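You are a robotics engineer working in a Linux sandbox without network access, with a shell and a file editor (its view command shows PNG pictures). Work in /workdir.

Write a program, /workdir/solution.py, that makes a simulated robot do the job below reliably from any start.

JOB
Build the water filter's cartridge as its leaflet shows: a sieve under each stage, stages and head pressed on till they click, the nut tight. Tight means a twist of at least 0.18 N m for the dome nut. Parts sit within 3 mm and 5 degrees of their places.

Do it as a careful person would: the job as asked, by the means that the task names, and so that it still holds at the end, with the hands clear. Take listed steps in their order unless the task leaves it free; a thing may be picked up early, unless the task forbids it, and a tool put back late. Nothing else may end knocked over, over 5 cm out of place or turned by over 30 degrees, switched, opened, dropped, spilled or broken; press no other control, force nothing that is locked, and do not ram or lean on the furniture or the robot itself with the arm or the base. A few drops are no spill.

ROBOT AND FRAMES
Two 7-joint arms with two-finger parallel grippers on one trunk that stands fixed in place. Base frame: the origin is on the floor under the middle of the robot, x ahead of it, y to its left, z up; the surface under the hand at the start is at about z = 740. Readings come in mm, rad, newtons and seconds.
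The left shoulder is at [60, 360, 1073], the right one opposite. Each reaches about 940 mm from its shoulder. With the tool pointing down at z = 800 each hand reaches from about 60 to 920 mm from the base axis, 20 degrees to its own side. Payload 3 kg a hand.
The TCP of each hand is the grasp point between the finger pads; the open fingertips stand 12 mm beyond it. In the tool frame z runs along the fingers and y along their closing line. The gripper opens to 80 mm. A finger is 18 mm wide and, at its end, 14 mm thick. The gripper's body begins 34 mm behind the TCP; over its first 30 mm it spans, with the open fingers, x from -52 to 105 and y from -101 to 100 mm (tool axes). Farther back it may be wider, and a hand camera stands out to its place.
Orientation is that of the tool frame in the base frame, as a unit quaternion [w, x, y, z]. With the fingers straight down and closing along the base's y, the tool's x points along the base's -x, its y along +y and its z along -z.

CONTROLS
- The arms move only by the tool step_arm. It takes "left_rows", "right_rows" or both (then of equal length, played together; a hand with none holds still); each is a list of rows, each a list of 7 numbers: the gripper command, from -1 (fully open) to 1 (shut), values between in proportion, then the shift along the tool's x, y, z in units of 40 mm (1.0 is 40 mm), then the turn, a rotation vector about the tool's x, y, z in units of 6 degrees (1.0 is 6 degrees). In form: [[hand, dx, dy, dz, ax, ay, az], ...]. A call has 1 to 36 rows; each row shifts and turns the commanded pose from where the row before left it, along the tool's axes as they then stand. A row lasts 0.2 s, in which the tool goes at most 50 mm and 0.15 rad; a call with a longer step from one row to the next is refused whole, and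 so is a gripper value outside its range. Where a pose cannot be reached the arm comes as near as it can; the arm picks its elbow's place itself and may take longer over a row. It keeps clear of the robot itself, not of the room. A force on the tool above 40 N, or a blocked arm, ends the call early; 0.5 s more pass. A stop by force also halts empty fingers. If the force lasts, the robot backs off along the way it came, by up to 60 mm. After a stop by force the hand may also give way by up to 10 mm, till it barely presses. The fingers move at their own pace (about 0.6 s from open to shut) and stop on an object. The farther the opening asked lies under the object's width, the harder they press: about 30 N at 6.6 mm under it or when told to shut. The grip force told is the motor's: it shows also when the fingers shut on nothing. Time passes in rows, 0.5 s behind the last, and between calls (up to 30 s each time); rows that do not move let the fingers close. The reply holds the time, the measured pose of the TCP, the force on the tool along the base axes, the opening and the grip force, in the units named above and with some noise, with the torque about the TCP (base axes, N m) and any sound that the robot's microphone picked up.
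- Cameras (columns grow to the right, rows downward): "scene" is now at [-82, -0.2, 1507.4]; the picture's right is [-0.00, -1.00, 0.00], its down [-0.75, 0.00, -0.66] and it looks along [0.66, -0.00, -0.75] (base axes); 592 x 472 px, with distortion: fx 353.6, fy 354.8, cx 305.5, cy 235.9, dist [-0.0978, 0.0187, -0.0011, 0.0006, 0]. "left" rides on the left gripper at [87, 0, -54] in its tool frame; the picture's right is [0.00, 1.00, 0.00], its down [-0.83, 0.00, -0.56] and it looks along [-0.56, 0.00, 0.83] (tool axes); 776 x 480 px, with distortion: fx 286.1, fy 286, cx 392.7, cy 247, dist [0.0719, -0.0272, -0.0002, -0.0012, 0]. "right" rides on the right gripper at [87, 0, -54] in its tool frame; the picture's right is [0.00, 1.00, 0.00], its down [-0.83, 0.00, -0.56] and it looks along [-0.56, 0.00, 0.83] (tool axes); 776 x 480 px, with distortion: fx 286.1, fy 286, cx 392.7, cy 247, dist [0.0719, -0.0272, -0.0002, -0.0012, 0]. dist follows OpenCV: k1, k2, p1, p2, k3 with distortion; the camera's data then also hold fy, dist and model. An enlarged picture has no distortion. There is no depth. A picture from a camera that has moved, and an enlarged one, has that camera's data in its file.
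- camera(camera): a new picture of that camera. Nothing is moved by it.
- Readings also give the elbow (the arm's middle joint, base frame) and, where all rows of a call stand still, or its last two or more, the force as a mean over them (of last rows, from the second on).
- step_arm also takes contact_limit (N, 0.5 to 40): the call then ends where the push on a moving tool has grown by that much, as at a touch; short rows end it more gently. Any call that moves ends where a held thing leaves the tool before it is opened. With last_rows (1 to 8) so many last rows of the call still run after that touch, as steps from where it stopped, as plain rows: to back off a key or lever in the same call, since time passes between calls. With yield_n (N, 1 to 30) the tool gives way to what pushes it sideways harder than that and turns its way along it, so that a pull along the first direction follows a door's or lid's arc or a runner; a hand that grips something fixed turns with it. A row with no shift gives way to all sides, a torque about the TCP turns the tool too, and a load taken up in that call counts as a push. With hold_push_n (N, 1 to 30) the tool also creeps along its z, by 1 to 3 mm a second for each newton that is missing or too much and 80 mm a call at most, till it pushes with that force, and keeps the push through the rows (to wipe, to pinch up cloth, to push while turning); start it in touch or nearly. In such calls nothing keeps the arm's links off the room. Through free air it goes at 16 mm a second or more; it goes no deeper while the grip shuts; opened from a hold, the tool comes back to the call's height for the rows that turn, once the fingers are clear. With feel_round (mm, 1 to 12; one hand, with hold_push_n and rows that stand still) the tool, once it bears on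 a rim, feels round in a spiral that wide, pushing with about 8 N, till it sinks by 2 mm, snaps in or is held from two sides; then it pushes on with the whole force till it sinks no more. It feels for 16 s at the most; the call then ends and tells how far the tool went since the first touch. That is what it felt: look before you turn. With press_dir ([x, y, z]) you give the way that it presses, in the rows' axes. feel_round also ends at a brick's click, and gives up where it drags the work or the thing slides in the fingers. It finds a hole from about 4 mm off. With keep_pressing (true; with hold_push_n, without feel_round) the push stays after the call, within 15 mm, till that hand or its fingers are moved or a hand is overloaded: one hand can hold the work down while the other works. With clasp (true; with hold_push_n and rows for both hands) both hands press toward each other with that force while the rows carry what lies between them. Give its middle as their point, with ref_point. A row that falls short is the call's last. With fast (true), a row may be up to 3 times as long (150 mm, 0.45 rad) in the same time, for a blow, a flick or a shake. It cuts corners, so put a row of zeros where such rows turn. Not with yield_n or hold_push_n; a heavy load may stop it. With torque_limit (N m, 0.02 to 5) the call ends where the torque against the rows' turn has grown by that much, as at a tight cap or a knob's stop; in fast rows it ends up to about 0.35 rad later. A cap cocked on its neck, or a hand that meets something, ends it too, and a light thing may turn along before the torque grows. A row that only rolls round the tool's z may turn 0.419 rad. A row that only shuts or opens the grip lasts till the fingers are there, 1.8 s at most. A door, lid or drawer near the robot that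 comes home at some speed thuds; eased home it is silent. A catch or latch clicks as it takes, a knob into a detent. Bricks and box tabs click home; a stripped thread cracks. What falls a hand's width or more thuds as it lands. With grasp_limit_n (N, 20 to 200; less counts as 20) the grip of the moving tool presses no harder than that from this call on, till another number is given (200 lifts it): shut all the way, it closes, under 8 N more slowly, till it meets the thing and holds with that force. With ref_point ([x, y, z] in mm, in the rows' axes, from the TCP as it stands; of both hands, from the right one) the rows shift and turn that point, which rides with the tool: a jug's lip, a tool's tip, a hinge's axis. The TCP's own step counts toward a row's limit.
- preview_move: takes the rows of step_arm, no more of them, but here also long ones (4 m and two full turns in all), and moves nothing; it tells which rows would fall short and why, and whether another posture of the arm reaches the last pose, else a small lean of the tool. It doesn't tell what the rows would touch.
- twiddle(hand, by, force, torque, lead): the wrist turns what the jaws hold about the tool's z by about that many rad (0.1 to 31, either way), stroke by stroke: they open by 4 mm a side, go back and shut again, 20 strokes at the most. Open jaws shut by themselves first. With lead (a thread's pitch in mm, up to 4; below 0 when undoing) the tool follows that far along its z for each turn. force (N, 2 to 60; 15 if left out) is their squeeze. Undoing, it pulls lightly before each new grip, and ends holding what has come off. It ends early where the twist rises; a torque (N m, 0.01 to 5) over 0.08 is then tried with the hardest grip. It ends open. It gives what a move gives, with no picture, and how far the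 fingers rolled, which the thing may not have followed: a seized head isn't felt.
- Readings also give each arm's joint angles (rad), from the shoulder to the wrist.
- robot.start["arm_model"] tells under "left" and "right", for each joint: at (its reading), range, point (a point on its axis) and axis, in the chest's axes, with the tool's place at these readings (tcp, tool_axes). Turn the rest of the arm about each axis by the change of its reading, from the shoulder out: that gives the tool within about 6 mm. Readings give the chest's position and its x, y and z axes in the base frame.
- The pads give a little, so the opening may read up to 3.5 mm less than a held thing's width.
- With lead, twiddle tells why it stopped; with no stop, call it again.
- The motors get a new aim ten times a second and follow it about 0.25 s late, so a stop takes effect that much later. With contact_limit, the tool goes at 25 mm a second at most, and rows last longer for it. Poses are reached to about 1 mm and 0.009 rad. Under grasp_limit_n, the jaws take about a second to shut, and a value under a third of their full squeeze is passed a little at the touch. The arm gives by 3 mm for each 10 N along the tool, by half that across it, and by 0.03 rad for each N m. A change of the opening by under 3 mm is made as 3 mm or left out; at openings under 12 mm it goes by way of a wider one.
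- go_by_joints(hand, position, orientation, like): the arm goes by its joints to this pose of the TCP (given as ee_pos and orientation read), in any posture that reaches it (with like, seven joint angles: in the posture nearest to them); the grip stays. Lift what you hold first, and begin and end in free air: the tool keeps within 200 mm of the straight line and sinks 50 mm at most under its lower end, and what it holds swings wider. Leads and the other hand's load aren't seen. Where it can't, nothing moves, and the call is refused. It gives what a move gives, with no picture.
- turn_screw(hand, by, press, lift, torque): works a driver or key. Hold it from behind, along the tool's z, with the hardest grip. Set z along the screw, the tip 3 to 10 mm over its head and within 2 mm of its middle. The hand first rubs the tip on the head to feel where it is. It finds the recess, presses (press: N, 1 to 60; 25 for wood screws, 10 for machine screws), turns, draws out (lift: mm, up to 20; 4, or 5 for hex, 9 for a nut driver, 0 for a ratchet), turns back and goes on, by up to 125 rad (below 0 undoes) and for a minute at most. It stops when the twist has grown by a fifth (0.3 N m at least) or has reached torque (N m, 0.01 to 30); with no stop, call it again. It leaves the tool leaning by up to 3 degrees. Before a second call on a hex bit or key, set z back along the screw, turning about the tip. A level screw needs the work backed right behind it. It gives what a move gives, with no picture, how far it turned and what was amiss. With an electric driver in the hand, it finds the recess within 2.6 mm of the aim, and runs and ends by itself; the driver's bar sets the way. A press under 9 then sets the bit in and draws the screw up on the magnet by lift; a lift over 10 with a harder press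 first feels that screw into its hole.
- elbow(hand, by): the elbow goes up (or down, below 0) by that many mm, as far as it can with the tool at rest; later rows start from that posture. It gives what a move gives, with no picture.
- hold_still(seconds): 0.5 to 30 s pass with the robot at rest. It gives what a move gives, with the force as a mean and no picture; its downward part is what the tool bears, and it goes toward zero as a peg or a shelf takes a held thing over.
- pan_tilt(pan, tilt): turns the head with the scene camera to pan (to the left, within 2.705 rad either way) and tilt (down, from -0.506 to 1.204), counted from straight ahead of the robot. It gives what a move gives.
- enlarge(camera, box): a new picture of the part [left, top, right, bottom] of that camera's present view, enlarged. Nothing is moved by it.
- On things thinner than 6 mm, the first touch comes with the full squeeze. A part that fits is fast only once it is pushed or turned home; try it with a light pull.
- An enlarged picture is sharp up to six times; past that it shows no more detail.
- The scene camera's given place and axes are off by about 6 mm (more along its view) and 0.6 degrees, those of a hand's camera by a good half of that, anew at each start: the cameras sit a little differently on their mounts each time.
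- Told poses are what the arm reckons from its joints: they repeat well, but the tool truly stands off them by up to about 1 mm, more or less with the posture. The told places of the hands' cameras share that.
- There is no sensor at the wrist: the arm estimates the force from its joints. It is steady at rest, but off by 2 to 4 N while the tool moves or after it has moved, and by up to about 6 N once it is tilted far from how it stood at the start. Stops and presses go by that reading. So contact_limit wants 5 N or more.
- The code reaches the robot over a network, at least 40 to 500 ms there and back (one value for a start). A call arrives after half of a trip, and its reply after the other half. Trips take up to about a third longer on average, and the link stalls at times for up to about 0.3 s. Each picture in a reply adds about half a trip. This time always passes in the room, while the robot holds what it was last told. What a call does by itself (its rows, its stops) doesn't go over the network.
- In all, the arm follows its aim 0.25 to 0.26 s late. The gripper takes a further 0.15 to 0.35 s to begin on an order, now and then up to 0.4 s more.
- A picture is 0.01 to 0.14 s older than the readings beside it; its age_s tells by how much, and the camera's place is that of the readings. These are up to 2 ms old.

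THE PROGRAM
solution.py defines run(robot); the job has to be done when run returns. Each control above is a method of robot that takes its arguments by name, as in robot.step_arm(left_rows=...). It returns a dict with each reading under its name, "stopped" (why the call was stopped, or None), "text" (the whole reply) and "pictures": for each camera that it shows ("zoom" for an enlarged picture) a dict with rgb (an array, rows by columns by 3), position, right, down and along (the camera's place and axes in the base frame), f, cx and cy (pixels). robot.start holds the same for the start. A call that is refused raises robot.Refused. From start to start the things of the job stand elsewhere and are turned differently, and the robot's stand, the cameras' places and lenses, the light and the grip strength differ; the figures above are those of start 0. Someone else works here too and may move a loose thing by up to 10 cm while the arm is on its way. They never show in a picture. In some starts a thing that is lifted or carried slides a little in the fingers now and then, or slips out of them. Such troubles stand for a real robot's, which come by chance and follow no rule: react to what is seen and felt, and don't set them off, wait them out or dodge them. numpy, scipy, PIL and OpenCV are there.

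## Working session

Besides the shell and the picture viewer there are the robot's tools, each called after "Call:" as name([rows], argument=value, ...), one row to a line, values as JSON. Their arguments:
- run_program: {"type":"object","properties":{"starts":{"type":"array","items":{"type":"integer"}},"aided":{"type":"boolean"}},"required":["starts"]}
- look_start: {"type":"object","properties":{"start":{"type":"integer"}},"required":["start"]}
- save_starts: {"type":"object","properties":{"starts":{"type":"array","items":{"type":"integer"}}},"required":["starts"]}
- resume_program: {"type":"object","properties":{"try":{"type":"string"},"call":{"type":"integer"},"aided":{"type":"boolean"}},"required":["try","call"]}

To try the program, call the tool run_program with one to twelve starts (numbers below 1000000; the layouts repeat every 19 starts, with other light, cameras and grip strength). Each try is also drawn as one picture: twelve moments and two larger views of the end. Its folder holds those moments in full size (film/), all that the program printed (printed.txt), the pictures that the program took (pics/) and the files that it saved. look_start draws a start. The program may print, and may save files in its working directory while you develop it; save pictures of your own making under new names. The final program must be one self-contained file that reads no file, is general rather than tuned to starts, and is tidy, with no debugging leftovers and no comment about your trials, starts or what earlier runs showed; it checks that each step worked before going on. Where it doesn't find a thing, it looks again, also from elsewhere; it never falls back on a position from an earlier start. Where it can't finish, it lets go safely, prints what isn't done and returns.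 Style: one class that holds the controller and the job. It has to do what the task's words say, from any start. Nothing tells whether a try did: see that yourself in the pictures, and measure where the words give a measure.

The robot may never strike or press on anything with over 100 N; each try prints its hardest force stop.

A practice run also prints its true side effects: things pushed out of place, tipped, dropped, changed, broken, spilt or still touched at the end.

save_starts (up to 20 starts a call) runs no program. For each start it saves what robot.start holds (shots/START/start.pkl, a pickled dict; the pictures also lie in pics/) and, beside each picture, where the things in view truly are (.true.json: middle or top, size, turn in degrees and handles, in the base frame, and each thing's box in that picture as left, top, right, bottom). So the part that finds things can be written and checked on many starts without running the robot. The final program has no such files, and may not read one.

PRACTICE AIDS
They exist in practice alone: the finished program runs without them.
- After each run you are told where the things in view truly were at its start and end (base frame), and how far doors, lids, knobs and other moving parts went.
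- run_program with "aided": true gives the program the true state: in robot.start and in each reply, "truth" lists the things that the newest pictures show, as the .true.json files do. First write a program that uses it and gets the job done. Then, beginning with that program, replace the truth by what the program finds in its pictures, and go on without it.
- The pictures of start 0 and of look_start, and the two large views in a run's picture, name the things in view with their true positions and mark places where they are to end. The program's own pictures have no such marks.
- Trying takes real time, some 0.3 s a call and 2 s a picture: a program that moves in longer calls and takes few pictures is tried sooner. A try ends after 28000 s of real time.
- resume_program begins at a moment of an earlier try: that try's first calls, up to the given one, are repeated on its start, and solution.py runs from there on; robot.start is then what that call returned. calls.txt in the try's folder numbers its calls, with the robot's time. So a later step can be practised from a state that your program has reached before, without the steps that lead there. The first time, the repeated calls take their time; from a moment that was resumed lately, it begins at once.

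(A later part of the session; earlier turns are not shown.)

```bash
cd /workdir && sed -n 620,875p src/f_job.py
```

```text
                for lean in leans for offset in offsets)

    def check_top(self, kind):
        """Looks whether a part has come to lie on the cartridge. Tells whether it is fitted."""
        hand, model, (seat, depth) = self.nearer_hand(), shape(kind), self.seat(kind)
        over = place(seat, max(depth + 30, model.height + 40) * Z)
        tools = self.attitudes_at(hand, over, (0, -20), (0, -25, 25, -50, 50))
        self.travel(hand, ([raised(tool, more)] for tool in tools for more in (0, 30)), 60)
        self.see_tower(hand)
        seat, _ = self.seat(kind)
        if kind in ("sieve", "dome", "seal") and self.is_seated(hand, kind):
            self.tower.append(Record(kind=kind, frame=seat))
            return True
        finds = []
        for guess in (raised(seat, height) for height in np.linspace(0, depth, int(depth / 15) + 2)):
            middle, floor = place(guess, model.middle), self.support(Record(kind=kind, frame=guess))
            view = self.look(hand, middle, model.reach + 25, self.tower)
            finds.append(recognise(view, kind, middle, floor, 20, [guess]))
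        best = max(finds, key=lambda find: find.mark)
        if best.mark > FAIR and self.on_tower(best):
            self.loose.append(best)
        self.park(hand)
        return False

    def push_down(self, hand):
        """Pushes the seal down the stud, with a finger lying flat on it at each side."""
        seat, depth = self.seat("seal")
        ends = self.attitudes_at(hand, place(seat, 15 * Z), [-86], EASY_FIRST)
        start, _ = self.travel(hand, ([raised(end, depth + 4), raised(end, 1)] for end in ends), 20, touched=self.tower)
        self.settle(hand, start)
        self.sink(hand, depth + 25, 28, 3)
        self.glide(hand, start, stride=10)

    def hold_head(self, hand):
        """Takes the head's cap from the side, so that it cannot turn with the nut."""
        if self.opening[hand] == 0:
            return
        cap = place(self.fitted("head").frame, 17 * Z)
        holds = self.attitudes_at(hand, cap, (-88, -75), (-30, -45, -15, -60, 0, -75, 15, 30))
        _, hold = self.travel(hand, ([backed(hold, 75), hold] for hold in holds), 80, touched=self.tower)
        self.see_tower(hand)
        hold[:3, 3] = place(self.fitted("head").frame, 17 * Z)
        self.glide(hand, backed(hold, 50))
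        self.settle(hand, hold, stride=5, contact_limit=9)
        self.grip(hand, 0)
        if not 52 < self.width(hand) < 61:
            raise RuntimeError("the fingers did not close on the head")

    def twist(self, hand):
        """The torque that the hand puts on the nut, as both arms feel it. Only its changes can be trusted."""
        return (self.now[hand + "_moment"][2] - self.now[OTHER[hand] + "_moment"][2]) / 2

    def turn_nut(self, hand, degrees, bend):
        """Turns the gripped nut down its thread, or till the torque has grown. Tells whether it has."""
        axis = self.seat("nut")[0][:3, 3]
        stops = [pose(axis - PITCH * a / 360 * Z, turn(Z, -a)) @ pose(-axis) @ self.aim[hand]
                 for a in np.linspace(0, degrees, int(np.radians(degrees) / bend) + 2)[1:]]
        return self.move(hand, *stops, bend=bend, torque_limit=TIGHT + .05)

    def see_nut(self, hand):
        """Measures how far down the stud the nut is, and how its wings stand."""
        nut, (seat, depth) = self.fitted("nut"), self.seat("nut")
        view = self.look(hand, place(nut.frame, 10 * Z), 34, self.tower)
        foot = np.r_[seat[:2, 3], nut.frame[2, 3]]
        guesses = [pose(foot + z * Z, turn(Z, lag) @ nut.frame[:3, :3])
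                   for z in (0, -2, 2) for lag in (0, 20, 40, -20, 60, 80, 100, 120, 140)]
        found = confirm(view, "nut", guesses, "xXY")
        if found.mark < .35 or np.linalg.norm((found.frame - seat)[:2, 3]) > 3:
            raise RuntimeError("the nut does not show on the stud")
        nut.frame = pose(np.r_[foot[:2], found.frame[2, 3]], found.frame[:3, :3])
        return nut.frame[2, 3] - seat[2, 3]

    # ------------------------------------------------------------ the steps

    def get_bearings(self):
        far_views = self.find_tower()
        for hand in HANDS:
            self.park(OTHER[hand])
            self.calibrate(hand, far_views[hand])
        self.park(HANDS[-1])
        self.map_table(next(self.lookouts(self.loose)))
        self.survey(ORDER)
        self.stands = [(30, part.frame) for part in self.loose if part.kind == "seal"]

    def lay_out(self):
        """Moves to free places the parts that would be hard to get at once the cartridge has grown."""
        later = copy(self)
        later.tower = list(self.tower)
        for kind in ORDER:
            if any(part.kind == kind for part in later.loose):
                part = later.next_part(kind)
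                if not later.plan(part, EASY) and self.plan(part, ASIDE):
                    self.set_down(self.pick(part, ASIDE).hand)
                    self.clear_hands()
                later.forget(part)
            later.tower.append(Record(kind=kind, frame=later.seat(kind)[0]))

    def lay_in(self, kind):
        """Lays a sieve into the top socket, or the dome over the stud."""
        hand = self.fetch(kind)
        seat = self.enter(hand, 7, -3, 3)
        self.let_go(hand, 18 if kind == "sieve" else 78)
        self.glide(hand, raised(self.aim[hand], 55), stride=12)
        if not self.is_seated(hand, kind):
            raise RuntimeError(f"the {kind} does not sit in its place")
        self.tower.append(Record(kind=kind, frame=seat))

    def press_on(self, kind):
        """Presses a stage or the head into the top socket till it clicks."""
        hand, clicks = self.fetch(kind), self.clicks
        seat = self.enter(hand, 9, -4, 5)
        for force in (26, 32, 36):
            if self.clicks == clicks:
                self.sink(hand, 30, force, 1.5)
        if self.clicks == clicks:
            raise RuntimeError(f"the {kind} did not click")
        self.tower.append(Record(kind=kind, frame=seat))
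        self.let_go(hand, min(self.width(hand) + 24, 80))

    def slip_on(self, kind):
        """Slips the seal over the stud, unless it hangs there already, and pushes it down to the head."""
        hanging = [part for part in self.loose if part.kind == kind and self.on_tower(part)]
        if hanging:
            self.forget(hanging[0])
        else:
            hand = self.fetch(kind)
            self.enter(hand, 24, 22, 46)
            self.let_go(hand, 60)
            self.glide(hand, raised(self.aim[hand], 55), stride=12)
        self.push_down(self.nearer_hand())
        if not self.check_top(kind):
            raise RuntimeError("the seal does not lie on the head")

    def start_nut(self, kind):
        """Sets the nut on the stud and turns it till the thread holds it against a light pull."""
        hand = self.fetch(kind)
        for _ in range(3):
            self.line_up(hand)
            self.sink(hand, 6.5, 6, 1)
            self.turn_nut(hand, 180, .25)
            before = self.tool(hand)[2, 3]
            level = raised(self.aim[hand], before - self.aim[hand][2, 3])
            self.move(hand, raised(level, 4.5), stride=1.5)
            if self.holds(hand) and self.tool(hand)[2, 3] - before < 2.2:
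                self.move(hand, level)
                self.tower.append(Record(kind=kind, frame=self.load_pose(hand), hand=hand))
                return self.let_go(hand, 52)
            self.glide(hand, raised(self.aim[hand], 25), stride=10)
        raise RuntimeError("the nut does not take the thread")

    def tighten(self):
        """Runs the nut down by half turns, till its torque is felt to end when the fingers open."""
        nut = self.fitted("nut")
        hand, tight = nut.hand, False
        if self.at_rest(hand):
            self.travel(hand, self.fittings(hand, "nut", pose(13.5 * Z, DOWN)), 52, touched=self.tower)
            self.see_tower(hand)
        self.hold_head(OTHER[hand])
        for _ in range(24):
            left = self.see_nut(hand)
            if tight and left < 1.5:
                return
            self.regrip_nut(hand)
            slack, start = self.twist(hand), heading_of(self.tool(hand)[:3, 0])
            stopped = self.turn_nut(hand, 180, .12 if left < 2.5 else .3)
            for _ in range(30):
                turned = (start - heading_of(self.tool(hand)[:3, 0]) + 90) % 360 - 90
                if not stopped or turned > 174 or self.twist(hand) - slack > TIGHT:
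                    break
                self.turn_nut(hand, 6, .12)
            nut.frame[:3, :3] = turn(Z, heading_of(self.tool(hand)[:3, 0]))
            twist = self.twist(hand)
            self.grip(hand, 52)
            tight = twist - self.twist(hand) > TIGHT - .06
        raise RuntimeError("the nut does not get tight")

    def regrip_nut(self, hand):
        """Turns the open hand back and takes the nut by its hub, with room for half a turn."""
        nut, now = self.fitted("nut").frame, self.aim[hand]
        hub = pose(nut[:3, 3] + 13.5 * Z, now[:3, :3])
        ahead = (heading_of(nut[:3, 0]) - heading_of(now[:3, 0])) % 180

        def turned(*angles):
            return [pose(hub[:3, 3], turn(Z, a + heading_of(now[:3, 0]) + 180) @ DOWN) for a in angles]

        for back in sorted((ahead - 180, ahead, ahead + 180), key=lambda back: abs(back - 180)):
            stops = turned(0, back / 2, back)
            track = follow(self.arms[hand], self.joints(hand), path([now, *stops, *turned(back - 90, back - 180)], 30, .2))
            if track:
                self.glide(hand, *stops, bend=.3)
                self.grip(hand, 0)
                if not 15 < self.width(hand) < 22:
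                    raise RuntimeError("the fingers did not close on the nut")
                return
        raise RuntimeError("the wrist cannot turn the nut")

    # ------------------------------------------------------------ the whole job

    def clear_hands(self):
        """Sets down what the hands still hold, and takes them away from the work."""
        for hand in sorted(HANDS, key=lambda hand: self.tool(hand)[2, 2]):
            if self.holds(hand):
                self.move(hand, raised(self.aim[hand], 25), stride=10)
                self.set_down(hand)
            elif not self.at_rest(hand):
                if self.opening[hand] == 0:
                    self.let_go(hand, min(self.width(hand) + 22, 80))
                self.draw_back(hand)
            self.park(hand)

    def draw_back(self, hand):
        """Draws the fingers out from around a part, the way that leaves them most room."""
        tool = self.tool(hand)
        if self.room(hand, [tool], self.width(hand))[0] < 25:
            ends = [backed(tool, 60), raised(tool, 60)]
            end = max(ends, key=lambda end: self.room(hand, path([tool, end], 5, 1), self.width(hand)).clip(None, 4).sum())
            self.move(hand, pose((end - tool)[:3, 3]) @ self.aim[hand], stride=15)

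    def persist(self, step, *kind):
        """Does a step, and after a setback takes stock and tries again. Tells whether it got done."""
        self.tried, count = [], len(self.tower)
        for attempt in range(8):
            try:
                if attempt or step != self.tighten:
                    self.clear_hands()
                if self.tower_lost and step != self.get_bearings:
                    self.find_tower()
                    self.clear_hands()
                if kind and (len(self.tower) > count or attempt and kind[0] in self.missing() and self.check_top(*kind)):
                    return True
                step(*kind)
                return True
            except (RuntimeError, self.robot.Refused) as setback:
                print(f"Setback: {setback}.")
        return False

    def build(self):
        ways = {"sieve": self.lay_in, "dome": self.lay_in, "seal": self.slip_on, "nut": self.start_nut}
        steps = [("finding the parts", self.get_bearings), ("laying the parts out", self.lay_out),
                 *((f"fitting the {kind}", ways.get(kind, self.press_on), kind) for kind in ORDER),
                 ("tightening the nut", self.tighten)]
        steps = steps[self.skip:]
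        while steps and self.persist(*steps[0][1:]):
            del steps[0]
        if not self.persist(self.clear_hands):
            steps.append(("clearing the hands",))
        print("Not done: " + ", ".join(step[0] for step in steps) if steps else "The cartridge is built.")

    skip = 0


def run(robot):
    CartridgeBuilder(robot).build()
```

Call:
resume_program(try="020_start20", call=314)

```text
start 20: the program ran to its end; ended at 1091 s after 215 calls; force stops 0; side effects: none; picture: runs/021_start20/film.png
truly, at the start (base frame, mm): sieve disc middle [669.0, 40.0, 758.0], turned -95.0 degrees; sieve disc middle [671.0, 125.0, 758.0], turned -95.0 degrees; sieve disc middle [549.0, 99.0, 758.0], turned -109.0 degrees; sieve disc middle [617.0, 197.0, 758.0], turned -169.0 degrees; rubber seal middle [567.0, -212.0, 762.0], turned -95.0 degrees; ceramic dome middle [743.0, -238.0, 774.0], turned 90.0 degrees; clay bead stage middle [668.0, -459.0, 763.0], turned -131.0 degrees; sand stage middle [785.0, -110.0, 775.0], turned -171.0 degrees; zeolite stage middle [766.0, -348.0, 775.0], turned -173.0 degrees; carbon stage middle [743.0, 196.0, 775.0], turned -59.0 degrees; cartridge head middle [652.0, -210.0, 793.0], turned -95.0 degrees; dome nut middle [747.0, -454.0, 750.0], turned 163.0 degrees; mineral stone cage middle [663.0, -85.0, 784.0], turned -95.0 degrees; filter cartridge leaflet middle [921.0, -333.0, 873.0], turned -94.0 degrees; filter parts board middle [663.0, -85.0, 750.0], turned -95.0 degrees
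truly, at the end (base frame, mm): rubber seal middle [660.0, -80.0, 974.0], turned -88.0 degrees; ceramic dome middle [660.0, -79.0, 999.0], turned 69.0 degrees; clay bead stage middle [661.0, -79.0, 829.0], turned -91.0 degrees; sand stage middle [661.0, -79.0, 864.0], turned -175.0 degrees; zeolite stage middle [661.0, -79.0, 899.0], turned -148.0 degrees; carbon stage middle [661.0, -79.0, 934.0], turned -80.0 degrees; cartridge head middle [661.0, -79.0, 988.0], turned -113.0 degrees; dome nut middle [569.0, -255.0, 762.0], turned -168.0 degrees
Setback: the right arm was stopped on its way.
Setback: the cartridge is not where it was.
Setback: the right arm was stopped on its way.
Setback: the left arm was stopped on its way.
Setback: the left arm was stopped on its way.
Setback: the cartridge is not where it was.
Setback: the cartridge is not where it was.
Setback: the cartridge is not where it was.
Not done: fitting the nut, tightening the nut
```

```bash
cd /workdir && ls runs/021_start20 | head -30 && cut -c1-200 runs/021_start20/log.txt | head -150
```

```text
calls.txt
film
film.png
log.txt
pics
printed.txt
sheet0.jpg
solution.py
state.pkl
views.pkl
[616s c315]     step r 10  [ 400.3 -451.  1103.2] F [1.1 0.7 1.7] Mz 0.11 -0.08 w 77.9 0  
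[616s c315] start_nut nut
[616s c317] pick nut
[616s c317]  plan nut ('right', 'w', 4.3, 'open', 26.3, 'lean', 0, 'slope', 1, 'heading', -17, 'tilt', 0, 'spare', 0) 0.1s
[619s c318]     step r 11  [ 764.  -460.7  825.8] F [-1.1  0.2  1.5] Mz -0.03 0.03 w 26.1 0  
[619s c319]   seek#0 inspect nut mark 0.74 score 1336 at [ 747.2 -454.   740.6] tilt 0.3 vs guess [-0.4  1.2  1.3]
[624s c320]     step r 1  [ 764.1 -460.2  800.8] F [ 1.3 -0.3  0.9] Mz 0.14 0.23 w 26.1 0  
[626s c321]     step r 8 {'contact_limit': 9} [ 763.6 -460.1  765.5] F [ 0.8 -0.3  1.7] Mz 0.12 0.1 w 26.1 0  
[627s c322]     step r 1  [ 763.5 -460.   765.5] F [ 0.8 -0.1  1.9] Mz 0.14 0.13 w 3.6 32  
[628s c323]     step r 5  [ 763.8 -459.9  815.3] F [ 0.7 -1.3  0.3] Mz 0.07 0.09 w 3.6 32  
[628s c323] set_down right
[631s c324]     step r 10  [ 584.2 -251.5  818.2] F [ 1.1 -0.4  0.2] Mz 0.03 0.15 w 3.6 32  
[634s c325]     step r 9 {'contact_limit': 7} [ 584.1 -251.2  778.4] F [0.1 1.1 1.8] Mz 0.01 0.05 w 3.6 32  
[635s c326]     step r 1  [ 584.2 -251.2  778.5] F [0.4 0.6 2.1] Mz 0.02 0.17 w 17.5 0  
[636s c327]     step r 5  [ 584.4 -251.6  838.6] F [ 1.6 -0.1 -0.5] Mz 0.01 0.13 w 17.5 0  
[636s c328]   seek#1 inspect nut mark 0.77 score 1606 at [ 566.  -255.1  752.5] tilt 0.4 vs guess [-0.4 -1.4 -1.4]
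[642s c329]     step r 9  [ 401.2 -451.  1104.2] F [-0.4 -0.1  1. ] Mz 0.08 -0.07 w 17.5 0  
[642s c331] pick nut
[642s c331]  plan nut ('right', 'w', 19, 'open', 41, 'lean', 0, 'slope', 0, 'heading', 12, 'tilt', None, 'spare', 0) 0.1s
[645s c332]     step r 9  [ 562.3 -256.   827.6] F [-0.6 -1.3  2.4] Mz 0.01 0.27 w 40.6 0  
[645s c333]   seek#2 inspect nut mark 0.76 score 1584 at [ 566.5 -255.1  752.2] tilt 0.7 vs guess [ 0.7 -0.  -0.5]
[649s c334]     step r 1  [ 563. -256.  803.] F [ 0.7 -0.1  1.9] Mz -0.04 0.17 w 40.6 0  
[651s c335]     step r 8 {'contact_limit': 9} [ 562.8 -256.4  772.2] F [-0.6 -0.1  2.2] Mz -0.02 0.4 w 40.6 0  stopped in row 8 (right hand): touch
[651s c335] !! pick the right arm was stopped on its way
[653s c336]     step r 5  [ 564.3 -256.9  832.2] F [-0.2  0.4  0. ] Mz 0.05 0.11 w 40.6 0  
[655s c337]     step r 9  [ 400.5 -451.  1102. ] F [0.7 0.4 1.5] Mz 0.06 0.07 w 40.6 0  
[655s c337] start_nut nut
[655s c339] pick nut
[655s c339]  plan nut ('right', 'w', 19, 'open', 41, 'lean', 0, 'slope', 0, 'heading', -166, 'tilt', None, 'spare', 0) 0.1s
[663s c340]     step r 32  [ 564.4 -257.4  826. ] F [ 0.5 -0.2  2.2] Mz 0.05 0.22 w 40.6 0  
[663s c341]   seek#3 inspect nut mark 0.73 score 1342 at [ 566.4 -254.9  752.3] tilt 0.2 vs guess [-0.1  0.3  0.1]
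[667s c342]     step r 1  [ 563.4 -257.   801.5] F [-0.2  0.   0.6] Mz 0.13 0.07 w 40.6 0  
[669s c343]     step r 8 {'contact_limit': 9} [ 563.3 -257.2  766.1] F [-0.2  0.5  1.9] Mz 0.14 0.1 w 40.6 0  
[670s c344]     step r 1  [ 563.3 -257.2  766.1] F [-0.1  0.5  2.1] Mz 0.13 0.1 w 18.8 32  
[672s c345]     step r 5  [ 563.3 -256.9  815.6] F [1.2 0.4 0.2] Mz 0.11 0.03 w 18.8 32  
[677s c346]     step r 23  [ 663.8  -82.4 1086.5] F [-0.6 -1.4  0.9] Mz 0.06 0.18 w 18.8 32  
[683s c347]     step l 23  [629.4 -16.7 967.7] F [-0.8 -1.  -0.2] Mz 0.37 0.08 w 79.9 0  
[683s c348]  tower#4 dome [660.1 -83.7 976.3] 0.47
[683s c348] !! start_nut the cartridge is not where it was
[686s c349]     step r 3  [ 664.5  -82.4 1111.4] F [-0.1  0.1  0.6] Mz 0.36 0.08 w 18.8 32  
[686s c349] set_down right
[692s c350]     step r 27  [ 571.2 -251.8  805. ] F [0.6 0.8 1.4] Mz 0.21 0.3 w 18.8 32  
[694s c351]     step r 9 {'contact_limit': 7} [ 570.2 -252.   765.9] F [-0.1 -0.4  2.9] Mz 0.16 0.15 w 18.8 32  
[695s c352]     step r 1  [ 570.2 -253.9  766. ] F [ 0.5 -3.4  2.2] Mz 0.14 0.06 w 32.3 0  
[697s c353]     step r 4  [ 569.9 -252.5  825.3] F [ 0.6 -0.4  0.4] Mz 0.22 0.14 w 33.0 0  
[697s c354]   seek#5 inspect nut mark 0.78 score 1477 at [ 566.2 -251.9  752.4] tilt 0.5 vs guess [-0.9  2.4  0.5]
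[702s c355]     step r 9  [ 400.9 -450.8 1103.1] F [ 2.2 -0.1 -0.7] Mz 0.37 0.09 w 33.0 0  
[704s c356]     go_by_joints None
[707s c357]     step l 14  [ 399.7  449.  1104.5] F [ 0.3 -1.7 -0.8] Mz -0.05 0.29 w 79.9 0  
[713s c358]     go_by_joints None
[713s c358] find_tower
[716s c359]     step l 9  [ 599.3  153.7 1149.8] F [-0.2 -0.7 -1.5] Mz 0.13 0.3 w 79.9 0  
[718s c360]     step r 6  [ 598.8 -326.8 1150.4] F [ 1.1 -0.4 -0.2] Mz 0.01 0.15 w 79.9 0  
[718s c362]  board (np.float64(140.5552520751953), np.float64(340.4209289550781), 0) [660.7 -84.5] -5.1 [(array([843.9, 130.2]), -5.1), (array([ 805.5, -325.3]), -4.1)]
[718s c363]   seek#6 find_tower cage mark 0.45 score 3168 at [660.7 -83.3 752.1] tilt 0.0 vs guess [ 7.5 15.4  0.1]
[718s c364]  tower#7 dome [660.5 -82.2 975.6] 0.59
[727s c367]     step r 6  [ 400.8 -450.3 1100.3] F [ 0.2 -0.5  2. ] Mz -0.07 0.19 w 79.9 0  
[730s c368]     step l 9  [ 400.8  449.9 1100.6] F [ 1.4 -0.4 -0.8] Mz 0.08 0.08 w 79.9 0  
[730s c368] start_nut nut
[730s c370] pick nut
[730s c370]  plan nut ('right', 'w', 19, 'open', 41, 'lean', 0, 'slope', 0, 'heading', -167, 'tilt', None, 'spare', 0) 0.1s
[738s c371]     step r 32  [ 565.1 -253.1  825.5] F [ 0.  -0.3  1.1] Mz 0.1 0.25 w 40.9 0  
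[738s c372]   seek#8 inspect nut mark 0.74 score 1387 at [ 566.4 -252.2  752.4] tilt 0.6 vs guess [ 0.2 -0.2 -0.1]
[742s c373]     step r 1  [ 565.5 -253.5  800.9] F [ 0.4 -0.4  0.6] Mz 0.06 -0.02 w 40.9 0  
[744s c374]     step r 8 {'contact_limit': 9} [ 565.9 -253.2  772.4] F [ 0.6 -0.4  1. ] Mz 0.11 0.13 w 40.9 0  stopped in row 8 (right hand): touch
[744s c374] !! pick the right arm was stopped on its way
[746s c375]     step r 5  [ 565.5 -252.6  832.3] F [-0.1 -1.2 -0.8] Mz 0.11 -0.05 w 40.9 0  
[753s c376]     step r 33  [ 399.1 -450.4 1100.3] F [ 1.2 -0.2  1.3] Mz 0.1 -0.09 w 40.9 0  
[753s c376] start_nut nut
[753s c378] pick nut
[753s c378]  plan nut ('left', 'w', 19, 'open', 41, 'lean', 0, 'slope', 0, 'heading', 13, 'tilt', None, 'spare', 0) 0.1s
[760s c379]     step l 27  [ 567.  -252.5  826. ] F [-0.9  0.2 -0.4] Mz 0.02 0.23 w 40.9 0  
[760s c380]   seek#9 inspect nut mark 0.80 score 1566 at [ 566.  -252.4  752.2] tilt 0.6 vs guess [-0.6 -0.3 -0.3]
[764s c381]     step l 1  [ 566.7 -252.5  800.5] F [-0.5  0.   0.2] Mz 0.12 0.22 w 40.9 0  
[767s c382]     step l 8 {'contact_limit': 9} [ 565.9 -252.9  771.5] F [-0.2 -1.5  0.4] Mz 0.02 0.33 w 40.9 1  stopped in row 8 (left hand): touch
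[767s c382] !! pick the left arm was stopped on its way
[768s c383]     step l 5  [ 566.3 -252.7  831.2] F [ 0.  -1.6 -0.6] Mz -0.01 0.33 w 40.9 0  
[775s c384]     step l 27  [ 400.2  449.2 1100.1] F [-0.3 -0.4 -1.7] Mz 0.05 0.14 w 40.9 0  
[775s c384] start_nut nut
[775s c386] pick nut
[775s c386]  plan nut ('left', 'w', 19, 'open', 41, 'lean', 0, 'slope', 0, 'heading', -168, 'tilt', None, 'spare', 0) 0.1s
[788s c387]     step l 33  [ 566.4 -252.6  826. ] F [-0.2 -1.9  0.5] Mz 0.07 0.06 w 40.9 0  
[788s c388]   seek#10 inspect nut mark 0.80 score 1703 at [ 565.4 -252.5  752. ] tilt 0.2 vs guess [-0.5 -0.1 -0.3]
[792s c389]     step l 1  [ 565.9 -253.   801.3] F [-1.4  0.4 -1.4] Mz 0.08 0.06 w 40.9 0  
[794s c390]     step l 7 {'contact_limit': 9} [ 565.7 -252.3  771.5] F [-1.8 -0.5  1. ] Mz 0.12 0.05 w 41.2 0  stopped in row 7 (left hand): touch
[794s c390] !! pick the left arm was stopped on its way
[796s c391]     step l 5  [ 566.  -252.6  831.4] F [-0.2 -1.  -2.9] Mz 0.03 0.05 w 40.9 0  
[807s c392]     step l 31  [ 399.6  448.8 1101.8] F [-0.3 -0.8 -0.8] Mz -0.04 0.28 w 40.9 0  
[807s c392] start_nut nut
[807s c394] pick nut
[807s c394]  plan nut ('right', 'w', 41.7, 'open', 63.7, 'lean', 0, 'slope', 0, 'heading', -78, 'tilt', 0, 'spare', 0) 0.1s
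[810s c395]     step r 10  [ 564.5 -253.2  828.2] F [-0.2 -1.4  1.4] Mz 0.14 0.19 w 64.0 0  
[810s c396]   seek#11 inspect nut mark 0.76 score 1564 at [ 566.3 -252.   752.1] tilt 0.6 vs guess [0.8 0.5 0.1]
[814s c397]     step r 1  [ 565.5 -252.7  803.3] F [ 0.5 -0.7  1.6] Mz 0.06 0.07 w 64.0 0  
[816s c398]     step r 7 {'contact_limit': 9} [ 565.8 -253.1  768. ] F [-0.5 -0.5  2.1] Mz 0.06 0.24 w 64.0 0  
[818s c399]     step r 1  [ 565.8 -253.2  768. ] F [-0.6 -0.6  2.2] Mz 0.06 0.24 w 40.6 32  
[819s c400]     step r 5  [ 565.5 -253.3  817.9] F [ 0.1 -0.8 -0.3] Mz 0.1 -0.02 w 40.6 32  
[819s c400] set_down right
[822s c401]     step r 12  [ 570.9 -253.1  808.4] F [-0.2  0.2  1.8] Mz 0.07 0.04 w 40.6 32  
[825s c402]     step r 9 {'contact_limit': 7} [ 571.5 -253.4  772.2] F [0.9 0.1 1.5] Mz 0.2 0.39 w 40.6 32  stopped in row 9 (right hand): touch
[826s c403]     step r 1  [ 571.5 -253.5  772.3] F [0.9 0.1 1.4] Mz 0.2 0.36 w 54.5 0  
[827s c404]     step r 4  [ 570.3 -253.4  832.2] F [ 0.6 -1.1 -0.5] Mz 0.17 0.1 w 54.5 0  
[827s c405]   seek#12 inspect nut mark 0.80 score 1651 at [ 570.9 -253.5  752. ] tilt 0.2 vs guess [ 0.6 -0.6 -4.2]
[827s c406]   seek#13 inspect nut mark 0.80 score 1675 at [ 570.9 -253.5  752. ] tilt 0.1 vs guess [-0.  -0.   0.1]
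[836s c407]     step r 9  [ 399.1 -450.6 1100.7] F [0.2 0.4 0.8] Mz -0.01 0.02 w 54.5 0  
[838s c408]     go_by_joints None
[838s c410] pick nut
[838s c410]  plan nut ('right', 'w', 19, 'open', 41, 'lean', 0, 'slope', 0, 'heading', -259, 'tilt', None, 'spare', 0) 0.1s
[842s c411]     step r 13  [ 570.1 -252.6  825.6] F [-0.7 -0.2  0.8] Mz 0.17 0.31 w 40.6 0  
[842s c412]   seek#14 inspect nut mark 0.78 score 1513 at [ 570.7 -253.9  752.1] tilt 0.2 vs guess [-0.2 -0.4  0. ]
[846s c413]     step r 1  [ 570.3 -252.5  801.6] F [-0.2  0.   1.2] Mz 0.11 -0.02 w 40.6 0  
[848s c414]     step r 8 {'contact_limit': 9} [ 570.2 -253.   766. ] F [ 0.2 -0.1  1.8] Mz 0.14 0.25 w 40.6 0  
[849s c415]     step r 1  [ 570.3 -253.   766. ] F [ 0.1 -0.3  1.9] Mz 0.18 0.25 w 18.8 32  
[851s c416]     step r 5  [ 569.4 -253.2  816.4] F [ 0.3 -0.6  0.1] Mz 0.15 0.18 w 18.8 32  
[855s c417]     step r 20  [ 659.9  -80.8 1087.8] F [ 0.2 -1.5  0.5] Mz 0.09 0.32 w 18.8 32  
[862s c418]     step l 24  [629.6 -13.6 966.2] F [-1.6 -1.9 -0.8] Mz 0.37 0.14 w 79.9 0  
[862s c419]  tower#15 dome [660.1 -82.7 976. ] 0.47
[862s c419] !! start_nut the cartridge is not where it was
[864s c420]     step r 3  [ 660.4  -81.3 1112.9] F [ 1.1 -0.5  0.9] Mz 0.41 0.04 w 18.8 32  
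[864s c420] set_down right
[870s c421]     step r 27  [ 570.4 -250.1  806.1] F [ 0.9 -0.6  0.9] Mz 0.3 0.34 w 18.8 32  
[872s c422]     step r 9 {'contact_limit': 7} [ 569.6 -250.   766.5] F [-0.1  0.1  2.6] Mz 0.28 0.12 w 18.8 32  
[874s c423]     step r 1  [ 570.1 -252.2  766.5] F [-1.1 -3.4  2.6] Mz 0.33 0.19 w 32.3 0  
[875s c424]     step r 5  [ 569.9 -250.1  826.3] F [ 0.1 -0.3 -1.1] Mz 0.25 0.03 w 33.0 0  
[875s c425]   seek#16 inspect nut mark 0.75 score 1544 at [ 568.6 -248.2  752.1] tilt 0.6 vs guess [-0.2  2.2 -0.4]
[881s c426]     step r 9  [ 401.5 -450.6 1100.1] F [-0.2 -0.4 -0.1] Mz 0.43 0.08 w 33.0 0  
[885s c427]     step l 14  [ 398.9  450.6 1101.1] F [-0.9 -1.3 -0.6] Mz 0.15 0.21 w 79.9 0  
[886s c428]     go_by_joints None
[886s c428] find_tower
[889s c429]     step l 8  [ 600.2  156.3 1149.5] F [ 0.2 -0.6 -2.6] Mz 0.01 -0.06 w 79.9 0  
[891s c430]     step r 6  [ 600.4 -323.5 1149.4] F [ 0.5 -0.7  0.5] Mz 0.02 0.24 w 79.9 0  
[891s c432]  board (np.float64(140.49021911621094), np.float64(340.419677734375), 0) [660.7 -82.7] -5.1 [(array([836.1, 132.4]), -5.1), (array([ 798.1, -323.3]), -4.1)]
[891s c433]   seek#17 find_tower cage mark 0.45 score 3175 at [660.5 -82.1 752.1] tilt 0.0 vs guess [ 7.4 14.1  0.1]
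[891s c434]  tower#18 dome [660.4 -81.  975.6] 0.6
[900s c437]     step l 8  [ 398.9  449.6 1099.6] F [ 0.5 -0.1 -1.3] Mz 0.11 0.04 w 79.9 0  
[902s c438]     step r 6  [ 400.4 -450.4 1099.6] F [1.4 0.1 1.6] Mz 0.11 0.18 w 79.9 0  
[902s c438] start_nut nut
[902s c440] pick nut
[902s c440]  plan nut ('right', 'w', 41.7, 'open', 63.7, 'lean', 0, 'slope', 0, 'heading', -259, 'tilt', 0, 'spare', 0) 0.1s
[906s c441]     step r 13  [ 567.7 -248.3  827.8] F [0.7 0.1 1.2] Mz 0.08 0.12 w 64.0 0  
[906s c442]   seek#19 inspect nut mark 0.79 score 1638 at [ 568.7 -248.4  752. ] tilt 0.2 vs guess [ 0.1 -0.1 -0.1]
[910s c443]     step r 1  [ 568.5 -247.3  802.8] F [-0.5  0.5  1.6] Mz 0.16 0.28 w 64.0 0  
[912s c444]     step r 7 {'contact_limit': 9} [ 568.  -248.4  767.3] F [ 0.9 -0.8  1. ] Mz 0.14 0.31 w 64.0 0  
[914s c445]     step r 1  [ 568.1 -248.3  767.4] F [ 0.9 -0.9  1.1] Mz 0.13 0.31 w 40.6 32  
[915s c446]     step r 5  [ 567.6 -248.   817.5] F [ 0.6 -0.4  0.4] Mz 0.14 -0.09 w 40.6 32  
[915s c446] set_down right
[918s c447]     step r 12  [ 570.1 -249.9  808.3] F [ 0.4 -0.2  0.9] Mz 0.1 0.17 w 40.6 32  
[921s c448]     step r 8 {'contact_limit': 7} [ 569.7 -248.8  772. ] F [ 0.7 -0.8  2.1] Mz 0.04 0.13 w 40.6 32  stopped in row 8 (right hand): touch
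[922s c449]     step r 1  [ 569.5 -249.7  772.2] F [ 0.5 -0.3  2.2] Mz 0.03 0.15 w 54.5 0  
[924s c450]     step r 4  [ 569.5 -248.7  831.1] F [-0.1 -1.2  1.3] Mz 0.02 0.17 w 54.5 0  
```

View /workdir/runs/021_start20/film.png

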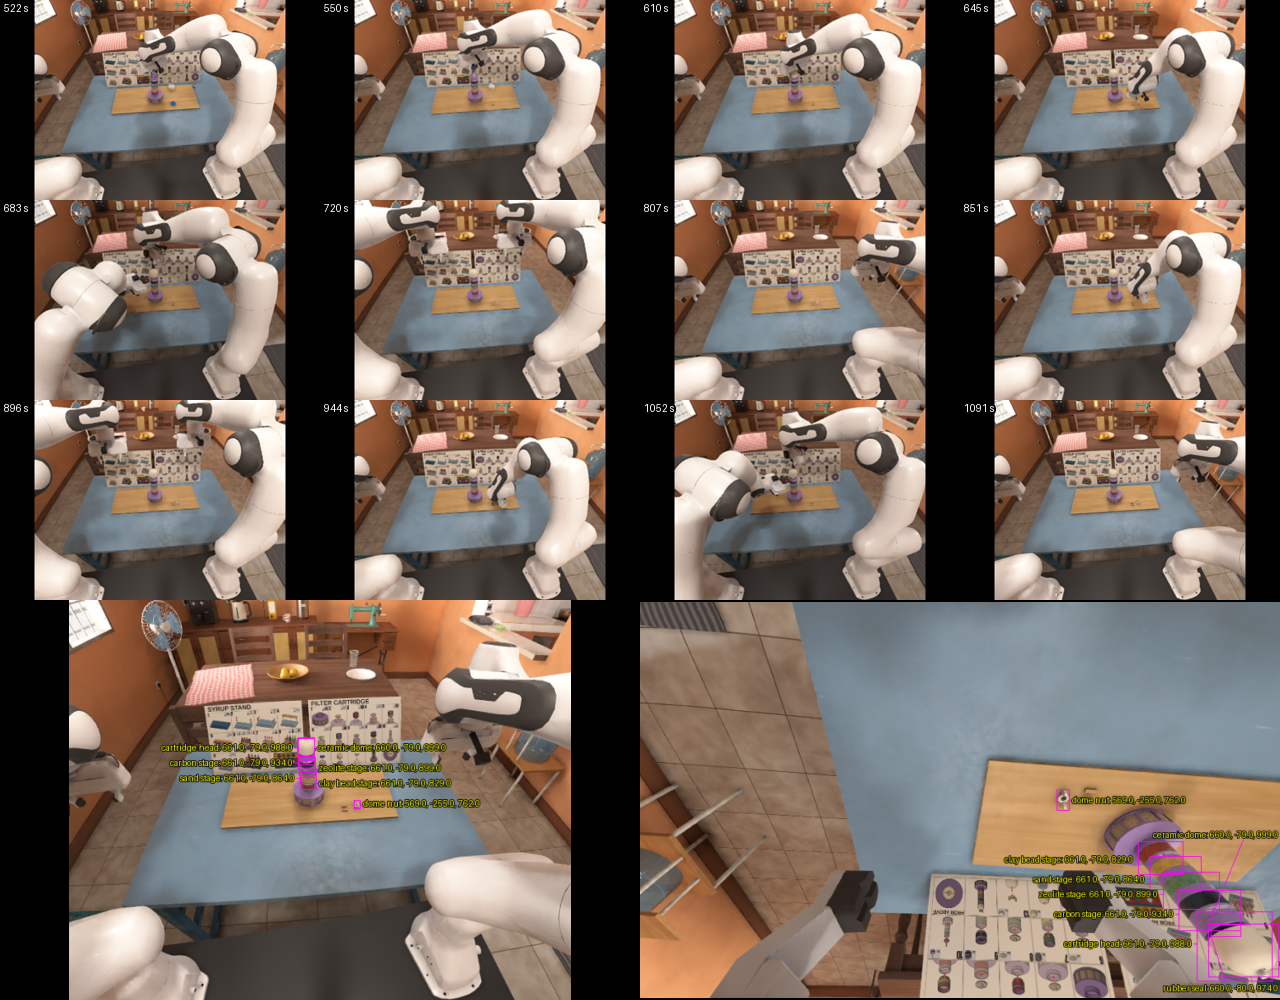

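View /workdir/runs/021_start20/sheet0.jpg

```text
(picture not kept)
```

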